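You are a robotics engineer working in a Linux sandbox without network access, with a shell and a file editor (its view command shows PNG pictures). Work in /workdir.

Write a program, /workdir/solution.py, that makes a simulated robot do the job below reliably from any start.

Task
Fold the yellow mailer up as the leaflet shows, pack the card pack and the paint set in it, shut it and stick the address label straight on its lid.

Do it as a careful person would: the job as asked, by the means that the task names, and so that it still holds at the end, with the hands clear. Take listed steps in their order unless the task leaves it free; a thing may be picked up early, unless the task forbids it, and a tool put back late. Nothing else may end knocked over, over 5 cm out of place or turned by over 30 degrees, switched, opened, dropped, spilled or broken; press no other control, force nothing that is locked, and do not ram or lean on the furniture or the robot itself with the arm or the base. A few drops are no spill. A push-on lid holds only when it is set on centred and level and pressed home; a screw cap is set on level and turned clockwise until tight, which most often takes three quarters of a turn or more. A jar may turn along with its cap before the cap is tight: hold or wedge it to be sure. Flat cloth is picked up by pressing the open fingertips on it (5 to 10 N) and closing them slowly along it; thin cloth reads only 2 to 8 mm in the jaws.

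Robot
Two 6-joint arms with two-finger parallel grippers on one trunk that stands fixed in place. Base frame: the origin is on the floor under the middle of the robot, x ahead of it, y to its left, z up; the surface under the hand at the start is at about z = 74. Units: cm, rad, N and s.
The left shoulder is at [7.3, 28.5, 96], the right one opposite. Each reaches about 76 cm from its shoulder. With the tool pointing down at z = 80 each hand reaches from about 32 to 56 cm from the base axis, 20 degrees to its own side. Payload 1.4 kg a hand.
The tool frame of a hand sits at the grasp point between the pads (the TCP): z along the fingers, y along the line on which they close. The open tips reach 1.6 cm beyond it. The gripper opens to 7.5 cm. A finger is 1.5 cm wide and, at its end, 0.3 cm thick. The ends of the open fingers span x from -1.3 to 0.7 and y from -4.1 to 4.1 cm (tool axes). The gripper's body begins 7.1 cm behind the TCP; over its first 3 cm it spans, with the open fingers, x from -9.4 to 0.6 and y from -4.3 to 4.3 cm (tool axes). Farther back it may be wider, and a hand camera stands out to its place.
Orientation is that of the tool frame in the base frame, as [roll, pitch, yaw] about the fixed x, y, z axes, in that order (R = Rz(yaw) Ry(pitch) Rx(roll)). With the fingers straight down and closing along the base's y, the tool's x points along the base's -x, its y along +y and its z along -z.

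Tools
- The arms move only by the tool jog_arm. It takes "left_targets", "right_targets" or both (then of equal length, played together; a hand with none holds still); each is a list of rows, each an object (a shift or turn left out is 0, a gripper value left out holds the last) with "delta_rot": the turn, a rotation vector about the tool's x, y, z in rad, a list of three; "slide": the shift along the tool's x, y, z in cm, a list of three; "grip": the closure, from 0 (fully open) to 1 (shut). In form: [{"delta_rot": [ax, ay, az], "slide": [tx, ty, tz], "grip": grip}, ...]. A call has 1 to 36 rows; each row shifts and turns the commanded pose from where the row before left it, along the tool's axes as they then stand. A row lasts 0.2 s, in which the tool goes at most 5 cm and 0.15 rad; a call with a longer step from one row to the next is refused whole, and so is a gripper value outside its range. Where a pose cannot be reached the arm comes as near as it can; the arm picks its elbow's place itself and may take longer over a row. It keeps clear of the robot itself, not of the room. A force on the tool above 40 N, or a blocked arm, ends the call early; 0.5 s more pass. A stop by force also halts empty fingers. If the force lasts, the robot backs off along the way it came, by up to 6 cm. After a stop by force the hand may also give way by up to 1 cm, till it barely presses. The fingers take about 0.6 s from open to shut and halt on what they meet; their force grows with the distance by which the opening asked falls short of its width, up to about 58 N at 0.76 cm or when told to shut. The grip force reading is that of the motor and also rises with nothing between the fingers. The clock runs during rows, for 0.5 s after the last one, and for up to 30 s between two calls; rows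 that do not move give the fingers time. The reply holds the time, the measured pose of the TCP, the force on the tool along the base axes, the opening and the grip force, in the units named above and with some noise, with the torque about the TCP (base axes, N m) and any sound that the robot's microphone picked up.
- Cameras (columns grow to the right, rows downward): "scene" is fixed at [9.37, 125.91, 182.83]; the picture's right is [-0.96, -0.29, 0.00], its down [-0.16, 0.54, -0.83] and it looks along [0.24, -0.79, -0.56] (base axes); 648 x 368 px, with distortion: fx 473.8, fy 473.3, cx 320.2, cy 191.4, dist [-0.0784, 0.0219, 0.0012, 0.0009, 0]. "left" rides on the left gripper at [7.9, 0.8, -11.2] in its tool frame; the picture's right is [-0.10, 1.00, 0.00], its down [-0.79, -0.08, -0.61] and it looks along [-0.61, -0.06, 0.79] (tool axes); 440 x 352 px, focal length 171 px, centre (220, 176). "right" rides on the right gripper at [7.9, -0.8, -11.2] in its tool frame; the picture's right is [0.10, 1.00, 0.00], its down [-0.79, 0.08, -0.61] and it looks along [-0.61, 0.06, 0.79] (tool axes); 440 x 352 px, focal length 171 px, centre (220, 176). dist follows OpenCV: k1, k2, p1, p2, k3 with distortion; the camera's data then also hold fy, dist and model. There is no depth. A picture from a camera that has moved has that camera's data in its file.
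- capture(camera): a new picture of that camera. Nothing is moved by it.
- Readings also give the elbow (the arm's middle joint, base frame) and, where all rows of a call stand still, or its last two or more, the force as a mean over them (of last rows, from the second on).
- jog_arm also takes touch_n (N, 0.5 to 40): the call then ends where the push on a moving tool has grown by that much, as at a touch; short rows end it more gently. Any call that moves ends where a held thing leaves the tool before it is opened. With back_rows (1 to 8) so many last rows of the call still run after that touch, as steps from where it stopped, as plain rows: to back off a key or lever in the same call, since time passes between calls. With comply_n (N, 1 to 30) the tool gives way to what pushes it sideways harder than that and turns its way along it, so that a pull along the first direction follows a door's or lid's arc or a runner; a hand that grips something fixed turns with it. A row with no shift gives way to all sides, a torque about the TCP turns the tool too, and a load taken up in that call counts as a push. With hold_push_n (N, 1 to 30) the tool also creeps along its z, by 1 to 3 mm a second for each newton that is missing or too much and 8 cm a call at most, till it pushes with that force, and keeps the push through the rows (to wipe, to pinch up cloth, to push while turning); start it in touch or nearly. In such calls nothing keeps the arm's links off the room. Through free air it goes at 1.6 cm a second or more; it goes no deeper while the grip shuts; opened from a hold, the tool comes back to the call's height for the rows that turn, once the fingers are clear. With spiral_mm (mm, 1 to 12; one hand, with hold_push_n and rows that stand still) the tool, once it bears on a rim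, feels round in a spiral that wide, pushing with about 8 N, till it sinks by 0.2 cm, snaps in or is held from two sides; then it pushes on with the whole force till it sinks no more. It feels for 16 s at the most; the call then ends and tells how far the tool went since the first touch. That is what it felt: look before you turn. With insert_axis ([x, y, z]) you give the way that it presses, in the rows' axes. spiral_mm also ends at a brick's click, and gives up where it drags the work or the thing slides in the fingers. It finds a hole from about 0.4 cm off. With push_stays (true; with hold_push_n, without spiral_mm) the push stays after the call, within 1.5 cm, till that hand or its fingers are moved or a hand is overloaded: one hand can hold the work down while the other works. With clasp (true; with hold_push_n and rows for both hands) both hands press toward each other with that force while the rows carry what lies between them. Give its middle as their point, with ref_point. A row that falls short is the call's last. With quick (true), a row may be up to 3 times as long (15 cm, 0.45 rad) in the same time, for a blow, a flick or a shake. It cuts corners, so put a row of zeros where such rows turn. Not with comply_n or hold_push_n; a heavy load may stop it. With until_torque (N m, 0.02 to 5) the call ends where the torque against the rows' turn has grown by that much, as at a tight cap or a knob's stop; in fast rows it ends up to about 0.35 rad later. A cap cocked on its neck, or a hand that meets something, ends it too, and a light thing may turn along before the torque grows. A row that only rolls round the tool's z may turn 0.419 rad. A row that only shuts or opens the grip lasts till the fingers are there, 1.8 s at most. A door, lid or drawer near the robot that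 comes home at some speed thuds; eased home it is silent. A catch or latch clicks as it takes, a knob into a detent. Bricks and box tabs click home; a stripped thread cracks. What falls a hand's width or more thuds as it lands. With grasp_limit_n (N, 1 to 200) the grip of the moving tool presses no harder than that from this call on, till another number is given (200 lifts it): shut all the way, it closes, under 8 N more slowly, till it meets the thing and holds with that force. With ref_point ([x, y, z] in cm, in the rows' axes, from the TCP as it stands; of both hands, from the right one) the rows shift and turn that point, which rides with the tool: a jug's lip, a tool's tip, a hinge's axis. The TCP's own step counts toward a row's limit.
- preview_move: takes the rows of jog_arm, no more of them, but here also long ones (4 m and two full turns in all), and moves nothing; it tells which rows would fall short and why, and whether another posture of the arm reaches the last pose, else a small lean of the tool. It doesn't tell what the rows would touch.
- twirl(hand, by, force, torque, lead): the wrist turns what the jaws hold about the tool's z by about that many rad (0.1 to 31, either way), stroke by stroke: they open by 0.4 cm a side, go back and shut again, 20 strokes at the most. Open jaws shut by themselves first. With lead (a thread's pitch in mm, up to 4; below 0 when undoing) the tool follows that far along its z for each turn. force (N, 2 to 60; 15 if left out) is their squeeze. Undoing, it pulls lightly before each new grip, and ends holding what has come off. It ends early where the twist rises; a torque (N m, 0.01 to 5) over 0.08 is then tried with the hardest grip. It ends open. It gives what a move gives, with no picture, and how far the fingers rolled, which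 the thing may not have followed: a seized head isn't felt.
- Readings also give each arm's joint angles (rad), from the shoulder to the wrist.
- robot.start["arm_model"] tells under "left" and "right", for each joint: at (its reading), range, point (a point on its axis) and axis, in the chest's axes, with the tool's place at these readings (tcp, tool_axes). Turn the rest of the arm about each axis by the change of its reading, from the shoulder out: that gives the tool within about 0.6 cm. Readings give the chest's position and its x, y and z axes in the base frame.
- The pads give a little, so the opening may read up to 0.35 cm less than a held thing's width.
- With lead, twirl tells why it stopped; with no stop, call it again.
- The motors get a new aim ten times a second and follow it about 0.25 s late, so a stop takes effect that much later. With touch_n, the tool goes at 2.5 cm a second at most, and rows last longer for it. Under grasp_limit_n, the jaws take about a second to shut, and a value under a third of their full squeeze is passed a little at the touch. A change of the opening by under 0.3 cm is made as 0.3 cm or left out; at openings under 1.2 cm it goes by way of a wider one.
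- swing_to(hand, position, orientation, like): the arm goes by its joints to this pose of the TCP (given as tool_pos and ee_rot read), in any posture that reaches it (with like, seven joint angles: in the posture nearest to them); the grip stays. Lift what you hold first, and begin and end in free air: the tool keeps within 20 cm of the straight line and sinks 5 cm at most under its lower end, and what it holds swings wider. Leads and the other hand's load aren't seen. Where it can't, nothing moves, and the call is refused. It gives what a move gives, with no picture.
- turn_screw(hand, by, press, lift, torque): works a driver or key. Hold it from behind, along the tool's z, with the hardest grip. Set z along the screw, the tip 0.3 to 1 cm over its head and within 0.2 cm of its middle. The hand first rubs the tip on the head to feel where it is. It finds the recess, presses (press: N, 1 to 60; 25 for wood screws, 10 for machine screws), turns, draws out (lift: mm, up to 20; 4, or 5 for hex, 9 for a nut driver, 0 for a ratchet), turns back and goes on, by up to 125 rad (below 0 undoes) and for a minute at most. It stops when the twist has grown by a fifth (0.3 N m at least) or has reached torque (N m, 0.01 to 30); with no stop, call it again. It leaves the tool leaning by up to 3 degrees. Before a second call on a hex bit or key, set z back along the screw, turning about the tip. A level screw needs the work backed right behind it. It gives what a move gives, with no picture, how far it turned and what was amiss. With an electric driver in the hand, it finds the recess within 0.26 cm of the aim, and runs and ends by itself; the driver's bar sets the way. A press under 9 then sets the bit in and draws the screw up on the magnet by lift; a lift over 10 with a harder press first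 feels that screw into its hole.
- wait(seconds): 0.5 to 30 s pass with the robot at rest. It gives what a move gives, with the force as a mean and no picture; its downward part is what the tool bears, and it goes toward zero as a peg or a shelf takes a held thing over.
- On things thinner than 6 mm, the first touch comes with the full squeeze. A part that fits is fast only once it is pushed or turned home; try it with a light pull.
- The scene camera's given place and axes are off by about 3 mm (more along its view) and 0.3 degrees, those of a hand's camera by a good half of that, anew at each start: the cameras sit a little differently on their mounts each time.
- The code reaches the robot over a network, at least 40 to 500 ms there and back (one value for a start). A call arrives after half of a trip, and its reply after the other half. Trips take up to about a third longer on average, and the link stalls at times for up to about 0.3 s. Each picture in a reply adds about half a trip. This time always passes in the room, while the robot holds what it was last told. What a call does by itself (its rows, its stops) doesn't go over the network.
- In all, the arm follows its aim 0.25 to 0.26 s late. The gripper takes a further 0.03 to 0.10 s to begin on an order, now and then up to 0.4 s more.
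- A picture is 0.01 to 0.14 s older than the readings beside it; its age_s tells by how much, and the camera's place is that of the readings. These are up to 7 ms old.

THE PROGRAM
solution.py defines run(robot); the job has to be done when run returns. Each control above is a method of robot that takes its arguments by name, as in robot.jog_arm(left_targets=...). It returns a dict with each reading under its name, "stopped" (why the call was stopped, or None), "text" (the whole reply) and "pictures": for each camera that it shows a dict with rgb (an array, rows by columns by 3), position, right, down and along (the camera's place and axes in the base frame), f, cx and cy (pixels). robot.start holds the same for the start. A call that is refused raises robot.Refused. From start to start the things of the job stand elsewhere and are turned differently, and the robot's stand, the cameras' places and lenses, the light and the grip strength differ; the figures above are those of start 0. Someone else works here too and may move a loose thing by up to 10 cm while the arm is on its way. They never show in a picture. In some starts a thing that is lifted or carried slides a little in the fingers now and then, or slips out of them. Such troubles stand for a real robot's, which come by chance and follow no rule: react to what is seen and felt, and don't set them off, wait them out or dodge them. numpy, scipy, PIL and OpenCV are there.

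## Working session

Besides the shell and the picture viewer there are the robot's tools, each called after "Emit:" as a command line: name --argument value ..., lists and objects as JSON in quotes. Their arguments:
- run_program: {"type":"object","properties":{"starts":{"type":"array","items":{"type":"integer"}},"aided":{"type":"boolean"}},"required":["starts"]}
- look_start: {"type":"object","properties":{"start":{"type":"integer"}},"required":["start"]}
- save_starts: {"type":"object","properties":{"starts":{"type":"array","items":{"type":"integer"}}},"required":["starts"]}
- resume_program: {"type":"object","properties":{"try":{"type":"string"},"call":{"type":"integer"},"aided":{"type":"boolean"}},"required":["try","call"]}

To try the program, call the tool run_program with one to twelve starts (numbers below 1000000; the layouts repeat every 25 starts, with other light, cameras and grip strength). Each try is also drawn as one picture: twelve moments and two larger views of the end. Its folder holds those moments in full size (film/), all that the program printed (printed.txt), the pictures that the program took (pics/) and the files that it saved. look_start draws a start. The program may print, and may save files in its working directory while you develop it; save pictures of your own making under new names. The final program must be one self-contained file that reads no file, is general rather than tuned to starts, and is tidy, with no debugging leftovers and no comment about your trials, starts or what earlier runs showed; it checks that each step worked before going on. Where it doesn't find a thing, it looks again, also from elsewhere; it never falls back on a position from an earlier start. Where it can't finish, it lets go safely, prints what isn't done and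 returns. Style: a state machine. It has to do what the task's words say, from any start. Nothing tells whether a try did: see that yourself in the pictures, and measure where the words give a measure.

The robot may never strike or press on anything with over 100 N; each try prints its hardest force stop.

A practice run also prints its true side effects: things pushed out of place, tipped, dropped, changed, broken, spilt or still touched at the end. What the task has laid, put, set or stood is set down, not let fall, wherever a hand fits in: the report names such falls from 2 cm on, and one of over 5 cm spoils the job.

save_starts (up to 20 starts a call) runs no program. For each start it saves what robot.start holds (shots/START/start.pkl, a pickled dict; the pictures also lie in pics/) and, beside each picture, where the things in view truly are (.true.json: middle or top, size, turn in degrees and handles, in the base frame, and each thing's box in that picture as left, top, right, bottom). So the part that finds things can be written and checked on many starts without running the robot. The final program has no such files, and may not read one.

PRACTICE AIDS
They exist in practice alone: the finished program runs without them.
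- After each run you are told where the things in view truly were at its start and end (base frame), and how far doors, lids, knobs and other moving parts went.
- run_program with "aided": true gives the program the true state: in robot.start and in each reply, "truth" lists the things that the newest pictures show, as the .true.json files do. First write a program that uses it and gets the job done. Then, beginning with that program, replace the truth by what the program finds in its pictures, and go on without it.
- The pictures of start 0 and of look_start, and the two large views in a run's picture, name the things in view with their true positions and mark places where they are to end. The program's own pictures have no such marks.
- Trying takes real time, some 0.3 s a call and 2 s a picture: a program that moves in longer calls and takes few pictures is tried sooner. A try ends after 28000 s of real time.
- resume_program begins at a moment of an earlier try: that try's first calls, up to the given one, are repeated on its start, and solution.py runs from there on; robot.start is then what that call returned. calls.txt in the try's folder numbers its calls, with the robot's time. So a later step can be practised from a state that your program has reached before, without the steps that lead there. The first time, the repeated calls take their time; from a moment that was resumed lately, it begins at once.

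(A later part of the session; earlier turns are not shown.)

```bash
cd /workdir; ls; ls src dev; wc -l src/*.py dev/*.py; cat src/a_geo.py
```

```text
dev
pics
runs
shots
solution.py
src
start0
v
dev:
b.py
build.sh
c1.py
cal.pkl
cal.py
cal2.py
colfit.py
colfit2.py
colfit3.py
d_old.py
e1.py
e10.py
e2.py
e3.py
e4.py
e5.py
e6.py
e7.py
e8.py
e9.py
flat.py
geo.py
h.py
hj.py
k.py
kin0.py
lab.py
lay.py
lay2.py
lg
mk
mk.sh
mont.py
o
off.py
offrun.py
rect.py
src_bak1
src_bak2
stiff.py
t1.py
t2.py
t3.py
t4.py
t5.py
t6.py
tab.py
u.py
x1.py
x2.py
x3.py
x4.py
x5.py
x6.py
x7.py

src:
a_geo.py
b_arm.py
d_fold.py
   311 src/a_geo.py
   241 src/b_arm.py
   360 src/d_fold.py
    73 dev/b.py
    70 dev/c1.py
    20 dev/cal.py
    29 dev/cal2.py
    31 dev/colfit.py
    12 dev/colfit2.py
    23 dev/colfit3.py
   314 dev/d_old.py
    12 dev/e1.py
    18 dev/e10.py
    21 dev/e2.py
    14 dev/e3.py
    30 dev/e4.py
    23 dev/e5.py
    32 dev/e6.py
    27 dev/e7.py
    19 dev/e8.py
    18 dev/e9.py
    43 dev/flat.py
    14 dev/geo.py
    68 dev/h.py
    60 dev/hj.py
    52 dev/k.py
    19 dev/kin0.py
    18 dev/lab.py
    11 dev/lay.py
    16 dev/lay2.py
    19 dev/mont.py
    23 dev/off.py
     3 dev/offrun.py
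    35 dev/rect.py
    19 dev/stiff.py
    15 dev/t1.py
    21 dev/t2.py
    17 dev/t3.py
    14 dev/t4.py
    18 dev/t5.py
     3 dev/t6.py
     9 dev/tab.py
    18 dev/u.py
     6 dev/x1.py
    30 dev/x2.py
    37 dev/x3.py
    37 dev/x4.py
    59 dev/x5.py
    13 dev/x6.py
     9 dev/x7.py
  2404 total
from collections import namedtuple
from contextlib import suppress
from functools import cached_property, partial
from itertools import product

import cv2
import numpy as np
from scipy.ndimage import map_coordinates
from scipy.optimize import least_squares
from scipy.spatial.distance import cdist
from scipy.spatial.transform import Rotation

# ---------------------------------------------------------------- geometry

X, Y, Z = np.eye(3)
TABLE = 74.0


def vec(*values):
    return np.array(values, float)


def unit(v):
    return np.asarray(v, float) / np.linalg.norm(v)


def sind(deg):
    return np.sin(np.radians(deg))


def cosd(deg):
    return np.cos(np.radians(deg))


def wrap(deg, period=360):
    return (deg + period / 2) % period - period / 2


def turn(axis, deg):
    """Rotation matrix about an axis."""
    x, y, z = unit(axis)
    K = np.array([[0, -z, y], [z, 0, -x], [-y, x, 0]])
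    return np.eye(3) + sind(deg) * K + (1 - cosd(deg)) * K @ K


def pose(R=None, p=(0, 0, 0)):
    M = np.zeros(np.shape(p)[:-1] + (4, 4))
    M[..., :3, :3] = np.eye(3) if R is None else R
    M[..., :3, 3], M[..., 3, 3] = p, 1
    return M


def flat_pose(x, y, yaw, z=TABLE):
    return pose(turn(Z, yaw), (x, y, z))


def yaw_of(M):
    return np.degrees(np.arctan2(M[1, 0], M[0, 0]))


def twist(x):
    """Pose from a rotation vector and a shift."""
    return pose(Rotation.from_rotvec(x[:3]).as_matrix(), x[3:6])


def inv(M):
    return pose(M[:3, :3].T, -M[:3, :3].T @ M[:3, 3])


def apply(M, points):
    """Move points by a pose, or sets of points by a stack of poses."""
    shift = M[:3, 3] if M.ndim == 2 else M[..., None, :3, 3]
    return np.asarray(points, float) @ M[..., :3, :3].swapaxes(-1, -2) + shift


def shifted(M, by):
    return pose(None, by) @ M


def rotvec(R):
    return Rotation.from_matrix(R).as_rotvec()


def distance(A, B):
    """Shift (cm) and turn (rad) between two poses."""
    cosine = (np.sum(A[:3, :3] * B[:3, :3]) - 1) / 2
    return np.linalg.norm(A[:3, 3] - B[:3, 3]), np.arccos(np.clip(cosine, -1, 1))


def blend(A, B, t):
    step = rotvec(A[:3, :3].T @ B[:3, :3])
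    return pose(A[:3, :3] @ Rotation.from_rotvec(step * t).as_matrix(),
                A[:3, 3] * (1 - t) + B[:3, 3] * t)


def aim(z, x):
    """Tool orientation with the fingers along z and the camera side toward x."""
    z = unit(z)
    x = unit(x - z * np.dot(x, z))
    return np.column_stack([x, np.cross(z, x), z])


def tip_at(R, point, side=0.0):
    """Tool pose with a fingertip, `side` cm off the middle, at a point."""
    return pose(R, np.asarray(point, float) - R @ vec(0, side, TIP))


# ---------------------------------------------------------------- arm model

TIP = 1.6
OPEN = 7.5
LIMITS = np.array([[-2.58, 3.02], [-1.536, 2.06], [0.035, 3.054],
                   [-1.536, 1.536], [0.035, 3.107], [-2.06, 2.06]])
STIFFNESS = vec(80, 80, 80, 10, 10, 10)
FRICTION = np.radians([0.15, 0.5, 0.35, 0.3, 0.28, 0.33])
FLANGE = np.array([[0, 0, 1], [0, 1, 0], [-1, 0, 0.0]])
HAND = vec(16.63, 0, -4.4)
UPPER, FORE, WRIST = 26.4, vec(24.5, 0, 6), 7.4


def rot(axis, angle):
    """Rotation matrices about a coordinate axis (0, 1 or 2), for any array of angles."""
    i, j = (axis + 1) % 3, (axis + 2) % 3
    R = np.zeros(np.shape(angle) + (3, 3))
    R[..., axis, axis] = 1
    R[..., i, i] = R[..., j, j] = np.cos(angle)
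    R[..., j, i] = np.sin(angle)
    R[..., i, j] = -R[..., j, i]
    return R


def chain(side, q):
    """Tool poses, joint places and joint axes; side is +1 (left) or -1."""
    q = np.moveaxis(q, -1, 0)
    R = rot(2, -side * q[0])
    root = vec(6, 30 * side, 96) + 0 * R[..., 0]
    shoulder, across, vertical = root + 2 * R[..., 0], R[..., 1], R[..., 2]
    R = R @ rot(1, q[1])
    elbow = shoulder + UPPER * R[..., 2]
    R = R @ rot(1, q[2] - np.pi / 2)
    pitch = elbow + R @ FORE
    R = R @ rot(1, q[3])
    wrist, up = pitch + WRIST * R[..., 0], R[..., 2]
    R = R @ rot(2, side * (q[4] - np.pi / 2)) @ rot(0, -side * q[5])
    places = np.stack([root, shoulder, elbow, pitch, wrist, wrist], -2)
    axes = np.stack([-side * vertical, across, across, across, side * up, -side * R[..., 0]], -2)
    return pose(R @ FLANGE, wrist + R @ HAND), places, axes


def inverse(side, M):
    """Joint angles for tool poses, and by how much the arm is short of full stretch."""
    R = M[..., :3, :3] @ FLANGE.T
    x, y, z = np.moveaxis(M[..., :3, 3] - R @ HAND - vec(6, 30 * side, 96), -1, 0)
    bearing = np.arctan2(y, x)
    L = rot(2, -bearing) @ R
    yaw, pitch = np.arcsin(np.clip(L[..., 1, 0], -1, 1)), np.arctan2(-L[..., 2, 0], L[..., 0, 0])
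    N = rot(2, -yaw) @ rot(1, -pitch) @ L
    out, up = np.hypot(x, y) - 2 - WRIST * np.cos(pitch), z + WRIST * np.sin(pitch)
    fore, reach = np.hypot(FORE[0], FORE[2]), np.hypot(out, up)
    bend = np.arccos(np.clip((reach ** 2 - UPPER ** 2 - fore ** 2) / (2 * UPPER * fore), -1, 1))
    q1 = np.arctan2(out, up) - np.arctan2(fore * np.sin(bend), UPPER + fore * np.cos(bend))
    q2 = bend + np.arctan2(FORE[2], FORE[0])
    q = np.stack([-side * bearing, q1, q2, pitch - q1 - q2 + np.pi / 2,
                  side * yaw + np.pi / 2, -side * np.arctan2(N[..., 2, 1], N[..., 1, 1])], -1)
    return q, UPPER + fore - reach


def torques(side, q, force, point, moment=(0, 0, 0)):
    """Joint torques (N m) that exert a force at a point, and a moment."""
    _, places, axes = chain(side, q)
    return np.sum(axes * (np.cross((point - places) / 100, force) + moment), axis=1)


def weight_torques(side, q):
    M, P, axes = chain(side, q)
    centres = np.array([(P[1] + P[2]) / 2, (P[2] + P[3]) / 2, P[3], P[4], apply(M, (-4, 0, -9))])
    weights = vec(1.3, 1.0, 0.45, 0.4, 0.9) * 0.098
    carried = np.array([[1, 1, 1, 1, 1], [1, 1, 1, 1, 1], [0, 1, 1, 1, 1],
                        [0, 0, 0, 1, 1], [0, 0, 0, 0, 1], [0, 0, 0, 0, 1]]) * weights
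    lever = carried @ centres - carried.sum(1)[:, None] * P
    return axes[:, 1] * lever[:, 0] - axes[:, 0] * lever[:, 1]


def true_pose(side, q, errors, load=0.0):
    """Where the tool is. The errors: joint offsets, camera mount, stand, sag (six of each)."""
    middle = pose(None, (37, 0, TABLE))
    M = chain(side, q + errors[:6] + errors[18:24] * (weight_torques(side, q) - load))[0]
    return middle @ twist(errors[12:18]) @ inv(middle) @ M


# Balls (x, y, z, radius) that cover one finger and the rest of a hand.
FINGER = np.array([[0, .2, .3, .45], [-1, .2, 0, .4], [0, .4, -1.5, .6], [-2, .4, -1.6, .5],
                   [0, .6, -3.2, .7], [-3, .6, -3.2, .7], [-1.5, .7, -3.5, .7],
                   [-.3, .9, -5.2, 1], [-3, .9, -5.3, 1], [-5.6, .9, -5.3, 1],
                   [-.5, 1.1, -7, 1.1], [-4.4, 1.1, -7, 1.1], [-8.3, 1.1, -7, 1.1]])
BODY = np.array([[x, y, -8.8, 1.8] for x in (-1.1, -4.4, -7.7) for y in (-2.6, 0, 2.6)]
                + [[-4.4, 0, -12.5, 3.5], [7.9, 1, -11.5, 2], [7.9, -1, -11.5, 2],
                   [4.8, 0, -12, 1.3], [2, 0, -12, 1.3]])


HAND_BALLS = np.vstack([FINGER, FINGER * (1, -1, 1, 1), BODY])
JAW_TRAVEL = np.repeat([Y / 2, -Y / 2, 0 * Y], (len(FINGER), len(FINGER), len(BODY)), axis=0)
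RADII = np.r_[HAND_BALLS[:, 3], 5.6, 3.8, 3.8, 4.5, 4.3, 4.8, 4.0]
FINGERS = 2 * len(FINGER)


def arm_balls(side, M, opening):
    """Centres of the balls that cover a hand, its wrist and its forearm."""
    _, places, axes = chain(side, inverse(side, M)[0])
    elbow, pitch, wrist = np.moveaxis(places[..., 2:5, :], -2, 0)
    up, back = side * axes[..., 4, :], (elbow - pitch) / np.linalg.norm(FORE)
    links = [wrist + 3 * up, wrist - 2.5 * up, pitch - 3 * side * axes[..., 3, :], pitch,
             (pitch + wrist) / 2 + 4 * up, pitch + 6 * back, pitch + 12 * back]
    hand = apply(M, HAND_BALLS[:, :3] + np.multiply.outer(opening, JAW_TRAVEL))
    return np.concatenate([hand, np.stack(links, -2)], -2)


# ---------------------------------------------------------------- the mailer
# Its frame: origin on the table under the middle of the base, X to the right,
# Y toward the lid. Flaps that come in pairs are keyed (name, +1 or -1 along X).

CARD = 0.3


def mirrored(half):
    return half + [(-x, y) for x, y in half[::-1]]


def mailer_panels():
    """name: (parent, middle of the crease, direction away from it, outline)."""
    panels = {
        'base': (None, (0, 0), (0, 1), mirrored([(9.32, -5.91), (9.32, 5.91)])),
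        'front': ('base', (0, -5.91), (0, -1), mirrored([(8.99, -11.95), (8.99, -5.91)])),
        'back': ('base', (0, 5.91), (0, 1), mirrored([(8.99, 5.91), (8.99, 11.97)])),
        'lid': ('back', (0, 11.97), (0, 1), mirrored([(8.22, 11.97), (8.22, 23.46)])),
        'tuck': ('lid', (0, 23.46), (0, 1), mirrored(
            [(7.75, 23.46), (7.75, 27), (7.5, 27.9), (6.7, 28.65), (5.6, 28.95)]))}
    ear = [(8.99, 6.15), (14.5, 6.15), (14.5, 10.15), (12.3, 11.65), (8.99, 11.85)]
    pairs = {
        'front ear': ('front', (8.99, -9), [(x, -y) for x, y in ear[::-1]]),
        'back ear': ('back', (8.99, 9), ear),
        'wing': ('lid', (8.22, 18.5), [(8.22, 12.05), (9.5, 12.6), (11, 13.7), (12.4, 15.5), (13.4, 17.1),
                                       (13.45, 19), (13.3, 21.1), (8.22, 22.9)]),
        'outer': ('base', (9.32, 0), [(9.32, -5.95), (15.44, -5.95), (15.44, 5.95), (9.32, 5.95)]),
        'rim': ('outer', (15.44, 0), [(15.44, -5.65), (16.11, -5.65), (16.11, 5.65), (15.44, 5.65)]),
        'inner': ('rim', (16.11, 0), [(16.11, -5.65), (22, -5.35), (22, 5.35), (16.11, 5.65)])}
    for s in (1, -1):
        for name, (parent, (x, y), outline) in pairs.items():
            panels[name, s] = ((parent, s) if parent in pairs else parent, (s * x, y), (s, 0),
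                               [(s * a, b) for a, b in outline[::s]])
    return {name: (parent, vec(*crease, CARD / 2), vec(*away, 0), np.array(outline, float))
            for name, (parent, crease, away, outline) in panels.items()}


PANELS = mailer_panels()
NAMES = list(PANELS)
CREASES = np.array([pose(np.column_stack([np.cross(away, Z), away, Z]), crease) for _, crease, away, _ in PANELS.values()])
UNCREASE = np.linalg.inv(CREASES)


def edge_lines(outline):
    """Outward normal and offset of each edge of a convex outline, padded to ten."""
    along = np.roll(outline, -1, 0) - outline
    normals = along[:, ::-1] * (1, -1) / np.linalg.norm(along, axis=1)[:, None]
    return np.resize(np.c_[normals, -np.sum(outline * normals, 1)], (10, 3))


EDGE_LINES = np.array([edge_lines(panel[3]) for panel in PANELS.values()])


def beside_panels(local):
    """How far points, given in each panel's own frame, lie outside its outline."""
    return (EDGE_LINES[..., :2] @ local[..., :2].swapaxes(-1, -2) + EDGE_LINES[..., 2:]).max(-2)


def in_frames(frames, points):
    """Points in the frame of each panel."""
    return (points[..., None, :, :] - frames[..., None, :3, 3]) @ frames[..., :3, :3]


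def panel_gaps(frames, centres):
    """Distance of each panel (rows) from each point (columns)."""
    local = in_frames(frames, centres)
    return np.hypot(np.maximum(beside_panels(local), 0), local[..., 2] - CARD / 2) - CARD / 2


class Mailer:
    """Where the mailer lies and how far each flap is folded (degrees)."""

    def __init__(self, place, angles=()):
        self.place = place
        self.angles = {**dict.fromkeys(PANELS, 0.0), **dict(angles)}

    def but(self, changes):
        """The mailer with other angles for some flaps, or in another 'place'."""
        angles = {**self.angles, **changes}
        return Mailer(angles.pop('place', self.place), angles)

    @cached_property
    def frames(self):
        """For each panel, the pose that takes its flat outline to where it is."""
        bends = CREASES @ pose(rot(0, np.radians([self.angles[name] for name in NAMES])), 0 * CREASES[:, 0, :3]) @ UNCREASE
        frames = {None: self.place}
        for name, bend in zip(NAMES, bends):
            frames[name] = frames[PANELS[name][0]] @ bend
        return np.array([frames[name] for name in NAMES])

    def flap(self, name, angle=None):
        """Frame of a flap: origin on its crease, y away from it, z out of its inner face."""
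        frame = self.frames[NAMES.index(name)] @ CREASES[NAMES.index(name)]
        return frame if angle is None else frame @ pose(turn(X, angle - self.angles[name]))
```

```bash
cd /workdir; cat src/b_arm.py
```

```text
# ---------------------------------------------------------------- moving

class Trouble(Exception):
    """A step could not be done as planned; the job looks again and retries."""


# A true tool pose, the jaws' opening, and the force and moment to exert there.
Target = namedtuple('Target', 'pose opening push', defaults=(None, np.zeros(6)))
USUAL_ERRORS = np.r_[np.zeros(18), 0, 0.001, -0.0005, 0.009, 0.013, 0.006]


def pressing(M, opening, force, side=0.0):
    """Target that exerts a force with the fingertips, `side` cm off the middle."""
    lever = M[:3, :3] @ vec(0, side, TIP) / 100
    return Target(M, opening, np.r_[force, np.cross(lever, force)])


class Hand:
    """One arm: its readings, its calibration and what it was last told."""

    def __init__(self, side, reply):
        self.side, self.name = side, 'left' if side > 0 else 'right'
        self.errors = USUAL_ERRORS.copy()
        self.busy = None
        self.update(reply)
        self.rebase()

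    def update(self, reply):
        R = Rotation.from_euler('xyz', reply[self.name + '_ee_rot']).as_matrix()
        self.read = pose(R, reply[self.name + '_tool_pos'])
        self.q = inverse(self.side, self.read)[0]
        self.opening = reply[self.name + '_opening']

    def rebase(self):
        """Take the measured pose as the commanded one, as the robot does after a stop."""
        self.commanded, self.commanded_q, self.wanted_q = self.read, self.q, self.q
        self.lead, self.trim = np.zeros(6), np.zeros(6)
        self.target = Target(self.pose, self.opening)

    @property
    def load(self):
        """Joint torques beyond friction."""
        lag = self.commanded_q - self.q
        return (lag - np.clip(lag, -FRICTION, FRICTION)) * STIFFNESS

    @property
    def pose(self):
        return true_pose(self.side, self.q, self.errors, self.load)

    def tip(self, side=0):
        return apply(self.pose, (0, side * self.opening / 2, TIP))

    def joints_for(self, M):
        """The joint readings at which the tool truly has this pose."""
        read = M
        for _ in range(3):
            q, _ = inverse(self.side, read)
            read = chain(self.side, q)[0] @ inv(true_pose(self.side, q, self.errors)) @ M
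        return inverse(self.side, read)[0]

    def room(self, M):
        """How far poses are from the arm's limits, in a measure like centimetres."""
        q, slack = inverse(self.side, M)
        q = q - self.errors[:6]
        return np.minimum(20 * np.minimum(q - LIMITS[:, 0], LIMITS[:, 1] - q).min(-1), 2 * slack) - 1.2

    def balls(self):
        return arm_balls(self.side, self.target.pose, self.target.opening)

    def command(self, target):
        """Pose to command for a target: ahead of it by the friction and the load."""
        q = self.joints_for(target.pose)
        self.lead = np.clip(self.lead + 3 * (q - self.wanted_q), -FRICTION, FRICTION)
        self.wanted_q, self.target = q, target
        load = torques(self.side, q, target.push[:3], target.pose[:3, 3], target.push[3:])
        q = q + self.lead + self.trim + load * (1 / STIFFNESS + self.errors[18:24])
        self.commanded_q = np.clip(q, LIMITS[:, 0] + 0.01, LIMITS[:, 1] - 0.01)
        return chain(self.side, self.commanded_q)[0]

    def line(self, targets, speed, spin):
        """Targets at even steps along straight lines."""
        steps, last = [], self.target
        for goal in targets:
            goal = goal if isinstance(goal, Target) else Target(goal)
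            if goal.opening is None:
                goal = goal._replace(opening=last.opening)
            shift, angle = distance(last.pose, goal.pose)
            count = int(np.ceil(max(shift / speed, angle / spin, abs(goal.opening - last.opening) / 1.5,
                                    np.abs(goal.push - last.push).max() / 6, 0.5)))
            for t in np.arange(1, count + 1) / count:
                steps.append(Target(blend(last.pose, goal.pose, t), last.opening * (1 - t) + goal.opening * t,
                                    last.push * (1 - t) + goal.push * t))
            last = goal
        return steps


def block(M, size):
    """An obstacle: a box that stands on the pose M."""
    return inv(M @ pose(None, (0, 0, size[2] / 2))), vec(*size) / 2


def outside(obstacle, points):
    """Distance of points from an obstacle."""
    into, half = obstacle
    beyond = np.abs(apply(into, points)) - half
    return np.linalg.norm(np.maximum(beyond, 0), axis=-1) + np.minimum(beyond.max(-1), 0)


FIXTURES = {'table': block(flat_pose(60, 0, 0, TABLE - 10), (120, 240, 10)),
            'trunk': block(flat_pose(0, 0, 0, 60), (35, 90, 29.5)),
            'leaflet': block(flat_pose(78, 0, 0), (22, 200, 30))}


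class Arms:
    """Both arms, with a map of what they must keep clear of."""

    def __init__(self, robot):
        self.robot = robot
        self.hands = {side: Hand(side, robot.start) for side in (1, -1)}
        self.obstacles = dict(FIXTURES)
        self.mailer = None
        self.random = np.random.default_rng(0)

    def other(self, hand):
        return self.hands[-hand.side]

    def take(self, reply):
        for hand in self.hands.values():
            hand.update(reply)
        return reply

    def wait(self, seconds):
        return self.take(self.robot.wait(seconds=seconds))

    def play(self, paths, **options):
        """Run targets, one a row, for one hand or both. Returns why it stopped, if it did."""
        rows = {hand: [] for hand in paths}
        for i in range(max(map(len, paths.values()))):
            goals = {hand: hand.command(path[min(i, len(path) - 1)]) for hand, path in paths.items()}
            gaps = np.array([distance(hand.commanded, M) for hand, M in goals.items()])
            count = int(np.ceil(max((gaps / (4.8, 0.145)).max(), 0.5)))
            for hand, M in goals.items():
                begin = hand.commanded
                for t in np.arange(1, count + 1) / count:
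                    step = inv(hand.commanded) @ blend(begin, M, t)
                    hand.commanded = hand.commanded @ step
                    rows[hand].append({'slide': step[:3, 3].tolist(), 'delta_rot': rotvec(step[:3, :3]).tolist(),
                                       'grip': float(np.clip(1 - hand.target.opening / OPEN, 0, 1))})
                hand.commanded = M
        for i in range(0, max(map(len, rows.values())), 36):
            batch = {hand.name + '_targets': mine[i:i + 36] for hand, mine in rows.items()}
            reply = self.take(self.robot.jog_arm(**batch, **options))
            if reply['stopped'] or 'short' in reply['text']:
                for hand in paths:
                    hand.rebase()
                return reply['stopped'] or 'a pose was out of reach'
        return None

    def move(self, hand, *targets, speed=2.0, spin=0.1, loose=False, **options):
        """Straight lines through targets. A stop is trouble, but card may slide out of `loose` jaws."""
        stop = self.play({hand: hand.line(targets, speed, spin)}, **options)
        if stop and loose and 'left the tool' in stop:
            stop = self.play({hand: hand.line(targets[-1:], speed, spin)}, **options)
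        if stop:
            raise Trouble(stop)

    def settle(self, hand, tolerance=0.12):
        """In free air, take out what is left between the tool and its target."""
        for _ in range(3):
            shift, angle = distance(hand.pose, hand.target.pose)
            if shift < tolerance and angle < 0.012:
                return
            miss = hand.wanted_q - hand.q
            lead = np.where(np.abs(miss) > 0.0015, np.sign(miss) * FRICTION, hand.lead)
            hand.trim = np.clip(hand.trim + 0.8 * miss * (lead * hand.lead > 0), -0.02, 0.02)
            hand.lead = lead
            self.move(hand, hand.target)

    # -- clearance and routes

    def clearance(self, hand, poses, opening, frames, touching=(), partner=None):
        """For each pose, the least gap of an arm from the room, the mailer's panels and the other arm.

        The fingers may meet whatever `touching` names; the table stands for flat panels, too."""
        centres = arm_balls(hand.side, poses, opening)
        gaps = panel_gaps(frames, centres) - RADII
        met = np.array([name in touching for name in NAMES]) | ('table' in touching) & (frames[..., 2, 2] > 0.995)
        gaps[..., :FINGERS] += 99 * met[..., None]
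        gaps = [gaps.min((1, 2))]
        for name, obstacle in self.obstacles.items():
            gaps.append((outside(obstacle, centres) - RADII)[:, FINGERS * (name in touching):].min(1))
        if partner is not None:
            apart = cdist(centres.reshape(-1, 3), partner.reshape(-1, 3)) - np.resize(RADII, partner.size // 3)
            gaps.append((apart.min(1).reshape(len(poses), -1) - RADII).min(1) - 1)
        return np.min(gaps, axis=0)

    def route(self, hand, goal, opening):
        """A path of poses to the goal that is straight in the joints between a few waypoints."""
        begin, side = hand.target.pose, hand.side
        gaps = partial(self.clearance, hand, opening=max(opening, hand.target.opening),
                       frames=self.mailer.frames, partner=self.other(hand).balls())
        ends = np.array([begin, goal])
        tight = gaps(ends)

        def leg(a, b):
            count = int(np.ceil(max(np.abs((b - a) * (50, 50, 40, 32, 28, 22)).sum() / 4.5, 1)))
            poses = chain(side, np.linspace(a, b, count + 1)[1:])[0]
            need = (tight - 0.3 + 0.15 * cdist(poses[:, :3, 3], ends[:, :3, 3])).min(1)
            return list(poses) if np.all(gaps(poses) >= np.minimum(need, 2.0)) else None

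        rest = vec(0.1, 0.1, 1.4, 1.2, 1.57, 0)
        for attempt in range(400):
            lifts = self.random.uniform(0, min(attempt, 15), 2) * (attempt > 0)
            stops = [inverse(side, M)[0] for M in
                     (begin, shifted(begin, lifts[0] * Z), shifted(goal, lifts[1] * Z), goal)]
            if attempt > 12:
                middle = (stops[1] + stops[2]) / 2
                stops.insert(2, middle + (rest - middle) * self.random.uniform(0, 1.2, 6))
            stops[1:-1] = np.clip(stops[1:-1], LIMITS[:, 0] + 0.12, LIMITS[:, 1] - 0.12)
            path = []
            for a, b in zip(stops, stops[1:]):
                poses = leg(a, b)
                if poses is None:
                    break
                path += poses
            else:
                return path
        raise Trouble('no free way for the %s hand' % hand.name)

    def travel(self, hand, goal, opening=None):
        """Go through free air to a pose."""
        opening = hand.target.opening if opening is None else opening
        path, kept = self.route(hand, goal, opening), [hand.target.pose]
        for M, after in zip(path, path[1:]):
            shift, angle = distance(kept[-1], after)
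            if shift > 4.3 or angle > 0.125:
                kept.append(M)
        hand.trim = np.zeros(6)
        self.move(hand, *(Target(M, opening) for M in kept[1:] + [goal]), speed=4.5, spin=0.135)
```

```bash
cd /workdir; cat src/d_fold.py
```

```text
# ---------------------------------------------------------------- working flaps

# A way to do something: the hand, its (pose, opening, mailer) at key moments, its settings, its cost.
Way = namedtuple('Way', 'hand keys settings cost')
WIDTH = {name: ((outline - crease[:2]) @ away[:2]).max() for name, (_, crease, away, outline) in PANELS.items()}
INSET, ROOT, GAPE = 1.0, 1.5, 4.6
LENGTH = {name: np.ptp(outline @ away[1::-1]) for name, (_, _, away, outline) in PANELS.items()}
YIELD = 0.0135    # N m that bend one centimetre of a crease for good


def back_off(M, by):
    return M @ pose(None, (0, 0, -by))


def span(begin, end, step):
    return np.linspace(begin, end, int(abs(end - begin) / step) + 2)


def unfold(mailer, story):
    """The states that a list of changes (flap angles, or 'place') leads through."""
    for change in story:
        mailer = mailer.but(change)
        yield mailer


def between(a, b, t):
    return Mailer(blend(a.place, b.place, t), {name: a.angles[name] * (1 - t) + b.angles[name] * t for name in NAMES})


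def milestones(mailer, story):
    """The states of a story from its start on, with one more between every two."""
    states = [mailer, *unfold(mailer, story)]
    return states + [between(a, b, 0.5) for a, b in zip(states, states[1:])]


def outward(flap):
    """The direction off a flap's outer face, but level where that would lead down."""
    return unit(np.maximum(-flap[:3, 2], (-1, -1, 0)))


def grasp(name, stance, depth):
    """Tool pose in a flap's frame with so much of the flap between the fingers."""
    along, slant, facing = stance
    R = turn(X, -90) @ turn(Y, slant) @ aim(-Z, facing * X)
    return tip_at(R, (along, max(WIDTH[name] - depth, ROOT) + 0.6 * abs(sind(slant)), 0))


class Folder(Arms):
    """The ways of getting hold of a flap and bending it."""

    def choose(self, ways, touching, what, partner=None):
        """The way with the most room for its cost; room beyond 2 cm counts for little.

        The other arm counts as an obstacle if it has to stay where it is."""
        def score(room, cost):
            return np.minimum(np.minimum(room, 1.6 + 0.2 * room), 2.8) - cost

        best, best_score = None, -np.inf
        for hand in dict.fromkeys(way.hand for way in ways):
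            mine = [way for way in ways if way.hand is hand]
            other = self.other(hand).balls() if partner is None and self.other(hand).busy else partner
            poses = np.array([[key[0] for key in way.keys] for way in mine])
            costs, rooms = np.array([way.cost for way in mine]), hand.room(poses).min(1)
            order = np.argsort(-score(rooms, costs), kind='stable')
            for i in range(0, len(order), 12):
                some = [k for k in order[i:i + 12] if rooms[k] > 0 and score(rooms[k], costs[k]) > best_score]
                if not some:
                    continue
                keys = [key for k in some for key in mine[k].keys]
                gaps = self.clearance(hand, poses[some].reshape(-1, 4, 4), np.array([key[1] for key in keys]),
                                      np.array([key[2].frames for key in keys]), touching, other)
                for k, room in zip(some, np.minimum(rooms[some], gaps.reshape(len(some), -1).min(1))):
                    if room > 0 and score(room, costs[k]) > best_score:
                        best, best_score = mine[k], score(room, costs[k])
        if best is None:
            raise Trouble('no room to ' + what)
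        return best._replace(cost=2.8 - best_score)

    def park(self, hand):
        goal = pose(aim(vec(0.15, -0.25 * hand.side, -1), vec(-1, 0.8 * hand.side, 0)), (31, 30 * hand.side, 95))
        if distance(hand.target.pose, goal)[0] > 1:
            self.travel(hand, goal)

    def arrive(self, way, opening):
        """Bring a hand to the first pose of a way and look at the mailer from there."""
        other = self.other(way.hand)
        if not other.busy:
            self.park(other)
        self.travel(way.hand, way.keys[0][0], opening)
        before = self.mailer.place
        self.look(way.hand)
        shift, angle = distance(before, self.mailer.place)
        if shift > 2 or angle > 0.12:
            raise Trouble('the mailer has moved')

    # -- raising a flap from the table

    def astride(self, name, stance, inset, lean, opening):
        """Jaws astride a crease, one fingertip on the card `inset` inside it, leaning inward about that tip."""
        along, slant, facing = stance
        frame = self.mailer.flap(name, 0)
        R = frame[:3, :3] @ turn(X, lean) @ turn(Y, slant) @ aim(-Z, facing * X)
        return tip_at(R, apply(frame, (along, -inset, CARD / 2 + 0.4 * abs(sind(slant)))), facing * opening / 2)

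    def pinning(self, name, stance, inset, lean, opening, force=16):
        return pressing(self.astride(name, stance, inset, lean, opening), opening, -force * Z, stance[2] * opening / 2)

    def plan_flip(self, name, hands, alongs):
        ways = []
        for lean in (48, 42, 36, 30):
            raised = self.mailer.but({name: lean})
            for stance in product(alongs, (0, 12, -12, 25, -25), (1, -1)):
                at = partial(self.astride, name, stance, INSET, opening=OPEN)
                keys = [(shifted(at(0), 5 * Z), OPEN, self.mailer), (at(0), OPEN, self.mailer), (at(lean), OPEN, raised)]
                ways += [Way(hand, keys, (stance, lean), abs(stance[1]) / 40 + (48 - lean) / 12) for hand in hands]
        return self.choose(ways, ['table', name], 'flip a flap')

    def flip(self, name, way):
        """Pin the card with one finger, catch the flap's edge with the other and tip the hand over."""
        hand, (stance, lean) = way.hand, way.settings
        rest = self.mailer.angles[name]
        inset = INSET if rest > 8 else min(INSET, (OPEN - WIDTH[name]) / 2 + 0.1)
        at = partial(self.pinning, name, stance, inset)
        reach = WIDTH[name] * cosd(rest) + inset
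        asked = reach - 2.4
        self.move(hand, Target(shifted(at(-3, OPEN).pose, 0.7 * Z), OPEN))
        self.settle(hand)
        self.move(hand, at(-3, OPEN, force=0), at(-3, OPEN), speed=0.7)
        self.play({hand: [at(-3, reach)._replace(opening=asked)]}, grasp_limit_n=13)
        self.clench(hand)
        caught = hand.opening
        self.play({hand: [at(a, max(caught - a / 35, asked))._replace(opening=asked) for a in span(0, lean, 3.5)]})
        hand.target = hand.target._replace(opening=hand.opening)
        self.move(hand, at(lean - 12, OPEN, force=4), Target(shifted(at(5, OPEN).pose, 5 * Z)), spin=0.14)

    def clench(self, hand):
        """Wait until closing jaws stand still."""
        for _ in range(4):
            before = hand.opening
            self.wait(0.5)
            if abs(hand.opening - before) < 0.06:
                return

    # -- pinching a flap that stands off the table

    def around(self, name, stance, depth, angle):
        """Half-open jaws, set for a flap at `angle`, round its edge as it stands.

        Gives the pose clear of the edge, the pose with the outer finger on it, and how deep it is in the jaws."""
        flap = self.mailer.flap(name, angle)
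        edge = apply(self.mailer.flap(name), (0, WIDTH[name], -CARD / 2))
        depth = min(depth, (edge[2] - TABLE - 0.35 - 0.6 * abs(sind(stance[1]))) / max(flap[2, 1], 0.1))
        M = shifted(flap @ grasp(name, stance, depth), edge - apply(flap, (0, WIDTH[name], -GAPE / 2)))
        gap = GAPE / 2 - min((angle - self.mailer.angles[name]) / 30, 1.1)
        return shifted(M, gap * outward(flap)), M, depth

    def plan_pinch(self, name, hands, alongs, stories, depth=2.4, slants=(0, 12, -12, 25, -25)):
        """A stance in which to pinch a flap, and then to lead it through one of the stories."""
        ways = []
        for bend in (0, 18, 35, 47, 57):
            angle = self.mailer.angles[name] + bend
            plots = [milestones(self.mailer.but({name: angle}), story) for story in stories]
            for stance in product(alongs, slants, (1, -1)):
                M, _, deep = self.around(name, stance, depth, angle)
                hold = grasp(name, stance, deep)
                for rank, states in enumerate(plots):
                    keys = [(back_off(M, deep + 3.5), GAPE, self.mailer), (M, GAPE, self.mailer)]
                    keys += [(state.flap(name) @ hold, CARD, state) for state in states]
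                    cost = abs(stance[1]) / 60 + (bend / 50) ** 2 + 0.4 * rank
                    ways += [Way(hand, keys, (stance, depth, angle, stories[rank]), cost) for hand in hands]
        return self.choose(ways, ['table', name], 'pinch a flap')

    def pinch(self, name, way):
        hand, (stance, depth, angle, _) = way.hand, way.settings
        self.arrive(way, GAPE)
        clear, M, depth = self.around(name, stance, depth, angle)
        self.move(hand, back_off(clear, depth + 2), clear)
        self.settle(hand, 0.2)
        flap, bend = self.mailer.flap(name, angle), max(angle - self.mailer.angles[name], 0)
        near = depth * np.tan(np.radians(bend)) + 0.6
        closed = shifted(M, (near - GAPE) / 2 * flap[:3, 2])
        self.move(hand, M, Target(closed, near), speed=0.6)
        self.move(hand, Target(shifted(closed, bend / 80 * outward(flap)), 0), grasp_limit_n=12)
        self.rests = dict(self.mailer.angles)
        self.mailer = self.mailer.but({name: angle})
        self.grip(hand, name, grasp(name, stance, depth))

    # -- leading a pinched flap

    def grip(self, hand, name, hold):
        M = self.mailer.flap(name) @ hold
        self.move(hand, Target(M, 0), speed=0.7, grasp_limit_n=45)
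        self.clench(hand)
        if not 0.12 < hand.opening < 0.8:
            raise Trouble('the flap is not between the fingers')
        hand.busy = name, hold

    def bending(self, mailer, name, point, press):
        """Force and moment at a point of a flap that keep its creases bent.

        With `press`, the flap also has to hold the mailer down with that force."""
        screws, moments = [], []
        while name != 'base':
            angle, frame = mailer.angles[name], mailer.flap(name)
            give = 7 + 0.42 * abs(angle)
            self.rests[name] = np.clip(self.rests[name], angle - give, angle + give)
            if name[0] != 'rim':
                screws.append(np.r_[np.cross(frame[:3, 0], point - frame[:3, 3]) / 100, frame[:3, 0]])
                moments.append(YIELD * LENGTH[name] * (angle - self.rests[name]) / give)
            name = PANELS[name][0]
        down = vec(0, 0, -press, 0, 0, 0)
        scale = vec(0.3, 0.3, 0, 0.04, 0.04, 0.04) if press else np.repeat((1, 0.04), 3)
        return down + scale * np.linalg.lstsq(np.array(screws) * scale, moments - np.array(screws) @ down, rcond=0.05)[0]

    def lead(self, hand, story, press=0):
        """Take the pinched flap through a story."""
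        name, hold = hand.busy
        targets = []
        for state in unfold(self.mailer, story):
            shift, angle = distance(self.mailer.flap(name) @ hold, state.flap(name) @ hold)
            for t in span(0, 1, 1 / (max(angle / 0.07, shift / 1.2) + 0.1))[1:]:
                now = between(self.mailer, state, t)
                M = now.flap(name) @ hold
                targets.append(Target(M, 0, self.bending(now, name, M[:3, 3], press)))
            self.mailer = state
        self.move(hand, *targets)

    def relax(self, hand, names, press=0):
        """Ease the creases back to where they will rest."""
        self.lead(hand, [{name: self.rests[name] for name in names}], press)

    def let_go(self, hand):
        M, hand.busy = hand.target.pose, None
        self.move(hand, Target(M, 0), Target(M, 3), Target(M, 3), back_off(M, 7))

    # -- holding the mailer down

    def plan_hold(self, hand, beside):
        """Shut fingers on the base, out of the way in which the other hand will work."""
        partner = arm_balls(-hand.side, np.array([key[0] for key in beside.keys]), np.array([key[1] for key in beside.keys]))
        ways, states = [], [self.mailer] + [key[2] for key in beside.keys[::-2]]
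        for x, y, ahead, inward, roll in product((3, 5.5), (-1, 2.2), (0, 0.3, 0.6), (0.3, 0.6, 0.9), range(-90, 91, 30)):
            R = aim(vec(ahead, -inward * hand.side, -1), turn(Z, roll) @ -X)
            M = tip_at(R, apply(self.mailer.place, (-x * hand.side, y, CARD + 0.1)))
            ways.append(Way(hand, [(shifted(M, 6 * Z), 0.5, self.mailer)] + [(M, 0.5, state) for state in states],
                            inv(self.mailer.place) @ M, np.hypot(ahead, inward - 0.6) + 0.1 * x))
        return self.choose(ways, ['table'], 'hold the mailer down', partner=partner)

    def steadied(self, hand, plan, force=20):
        """A way from `plan`, with the other hand holding the mailer down clear of it."""
        holder = self.other(hand)
        if holder.busy:
            with suppress(Trouble):
                way = plan()
                if way.cost < 2.4:
                    return way
            self.lift_off(holder)
        way = plan()
        hold = self.plan_hold(holder, way)
        self.arrive(hold, 0.5)
        M = self.mailer.place @ hold.settings
        self.move(holder, shifted(M, 0.7 * Z), M, pressing(M, 0.5, -force * Z), speed=1.5)
        holder.busy = True
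        return way

    def lift_off(self, hand):
        M, hand.busy = hand.target.pose, None
        self.move(hand, M, shifted(M, 7 * Z))

    # -- sweeping a flap round with shut fingers

    def behind(self, mailer, name, R, spot):
        """Shut fingers that just touch the outer face of a flap, their tips near a spot of it."""
        flap, index = mailer.flap(name), NAMES.index(name)
        away = outward(flap)
        upright = abs(flap[2, 0]) < 0.5
        radius = spot[1] - 0.06 * max(90 - mailer.angles[name], 0) * upright
        M, shifts = tip_at(R, apply(flap, (spot[0], radius, 0))), np.arange(0, 8, 0.05)
        balls = apply(M, HAND_BALLS[:FINGERS, :3]) + shifts[:, None, None] * away
        gaps = panel_gaps(mailer.frames, balls.reshape(-1, 3))[index].reshape(-1, FINGERS) - RADII[:FINGERS]
        return shifted(M, shifts[gaps.min(1) < 0].max(initial=0) * away)

    def swept(self, name, angle):
        """The mailer with a flap pushed to an angle; a wall gives a little when its ear is pushed."""
        parent = PANELS[name][0]
        give = 8 * np.clip((angle - 90) / 60, 0, 1) * (parent != 'base')
        return self.mailer.but({name: angle, parent: self.mailer.angles[parent] - give})

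    def plan_sweep(self, name, hand, angle, spot):
        states = [self.swept(name, a) for a in np.linspace(self.mailer.angles[name] - 14, angle, 5)]
        ways = []
        for ahead, inward, roll in product((0, 0.2, 0.4, 0.6), (0, 0.2, 0.4, 0.6), range(-90, 91, 30)):
            R = aim(vec(ahead, -inward * hand.side, -1), turn(Z, roll) @ -X)
            keys = [(self.behind(state, name, R, spot), 0, state) for state in states]
            ways.append(Way(hand, [(shifted(keys[0][0], 5 * Z), 0, self.mailer)] + keys, (R, spot, angle),
                            np.hypot(ahead, inward - 0.2) + 0.6 * abs(R[1, 0])))
        return self.choose(ways, [name, 'table'], 'sweep a flap round')

    def sweep(self, name, way):
        hand, (R, spot, angle) = way.hand, way.settings
        self.arrive(way, 0)
        begin = self.mailer.angles[name]
        rest = max(0.58 * angle, begin)

        def at(a, rest):
            state = self.swept(name, a)
            force = YIELD * LENGTH[name] * np.clip((a - rest) / (7 + 0.42 * a), 0, 1) / spot[1] * 100
            return pressing(self.behind(state, name, R, spot), 0, force * state.flap(name)[:3, 2])

        start = at(begin - 14, begin)
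        self.move(hand, shifted(start.pose, 4 * Z), start, *(at(a, begin) for a in span(begin, angle, 12)))
        self.wait(1)
        self.move(hand, *(at(a, rest) for a in span(angle, rest - 12, 18)[1:]), shifted(at(rest - 12, rest).pose, 6 * Z))
        self.mailer = self.mailer.but({name: rest})

    # -- rolling a side wall over

    def cup(self, side, stance, outer, bent, lean, slack):
        """Jaws round a side wall: one fingertip on the inner wall, the other `slack` cm outside the outer wall."""
        rim = np.clip((bent - 125) * 1.2, 0, 90)
        mailer = self.mailer.but({('outer', side): outer, ('rim', side): rim, ('inner', side): bent - rim})
        R = mailer.flap(('outer', side), 0)[:3, :3] @ turn(X, -lean) @ turn(Y, stance[0] * side) @ aim(-Z, side * X)
        touch = apply(mailer.flap(('inner', side)), (0, 3.5, -CARD / 2))
        corner, across = mailer.flap(('rim', side))[:3, 3], side * R[:, 1]
        normal = -mailer.flap(('outer', side))[:3, 2]
        opening = max(across @ (touch - corner), normal @ (corner - touch) / -(normal @ across)) + CARD / 2 + slack
        opening = np.clip(opening, 0.6, OPEN)
        return tip_at(R, touch, side * opening / 2), opening, mailer

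    def cup_path(self, side, stance, step):
        outer, lean = self.mailer.angles['outer', side], stance[1]
        bent = self.mailer.angles['rim', side] + self.mailer.angles['inner', side]
        stages = [(outer, bent - 22, lean, 1.5), (outer + 10, 88, lean, 0.6), (74, 96, lean, 0),
                  (89, 100, min(lean, 42), 0), (89, 130, 26, 0), (89, 155, 12, 0), (89, 180, 0, 0)]
        keys = [self.cup(side, stance, *(vec(*a) * (1 - t) + vec(*b) * t))
                for a, b in zip(stages, stages[1:]) for t in np.arange(0, 1, step)] + [self.cup(side, stance, *stages[-1])]
        return [(back_off(keys[0][0], 5), keys[0][1], self.mailer)] + keys

    def plan_roll(self, hand, side):
        ways = [Way(hand, self.cup_path(side, stance, 1), stance, stance[0] / 50 + (50 - stance[1]) / 15)
                for stance in product((20, 28, 35, 42), (50, 42, 35))]
        touching = ['table'] + [(part, side) for part in ('outer', 'rim', 'inner', 'front ear', 'back ear')]
        return self.choose(ways, touching, 'roll a side wall')

    def roll(self, side, way):
        """Stand the outer wall up, fold the inner wall down over the ears and squeeze it home."""
        hand = way.hand
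        self.arrive(way, way.keys[0][1])
        keys, force = self.cup_path(side, way.settings, 0.25), np.zeros(3)
        self.move(hand, *(Target(*key[:2]) for key in keys[:2]))
        for i in range(2, len(keys), 2):
            self.move(hand, *(pressing(M, opening, force) for M, opening, _ in keys[i:i + 2]), loose=True, grasp_limit_n=20)
            force = np.clip(force + 2 * (apply(hand.target.pose, TIP * Z) - hand.tip()), (-3, -3, -9), (3, 3, 2))
        M = keys[-1][0]
        self.move(hand, pressing(M, 0, -4 * Z), loose=True, grasp_limit_n=200)
        for _ in range(4):
            self.move(hand, *[pressing(M, 0, -10 * Z)] * 8)
        hand.busy = True
```

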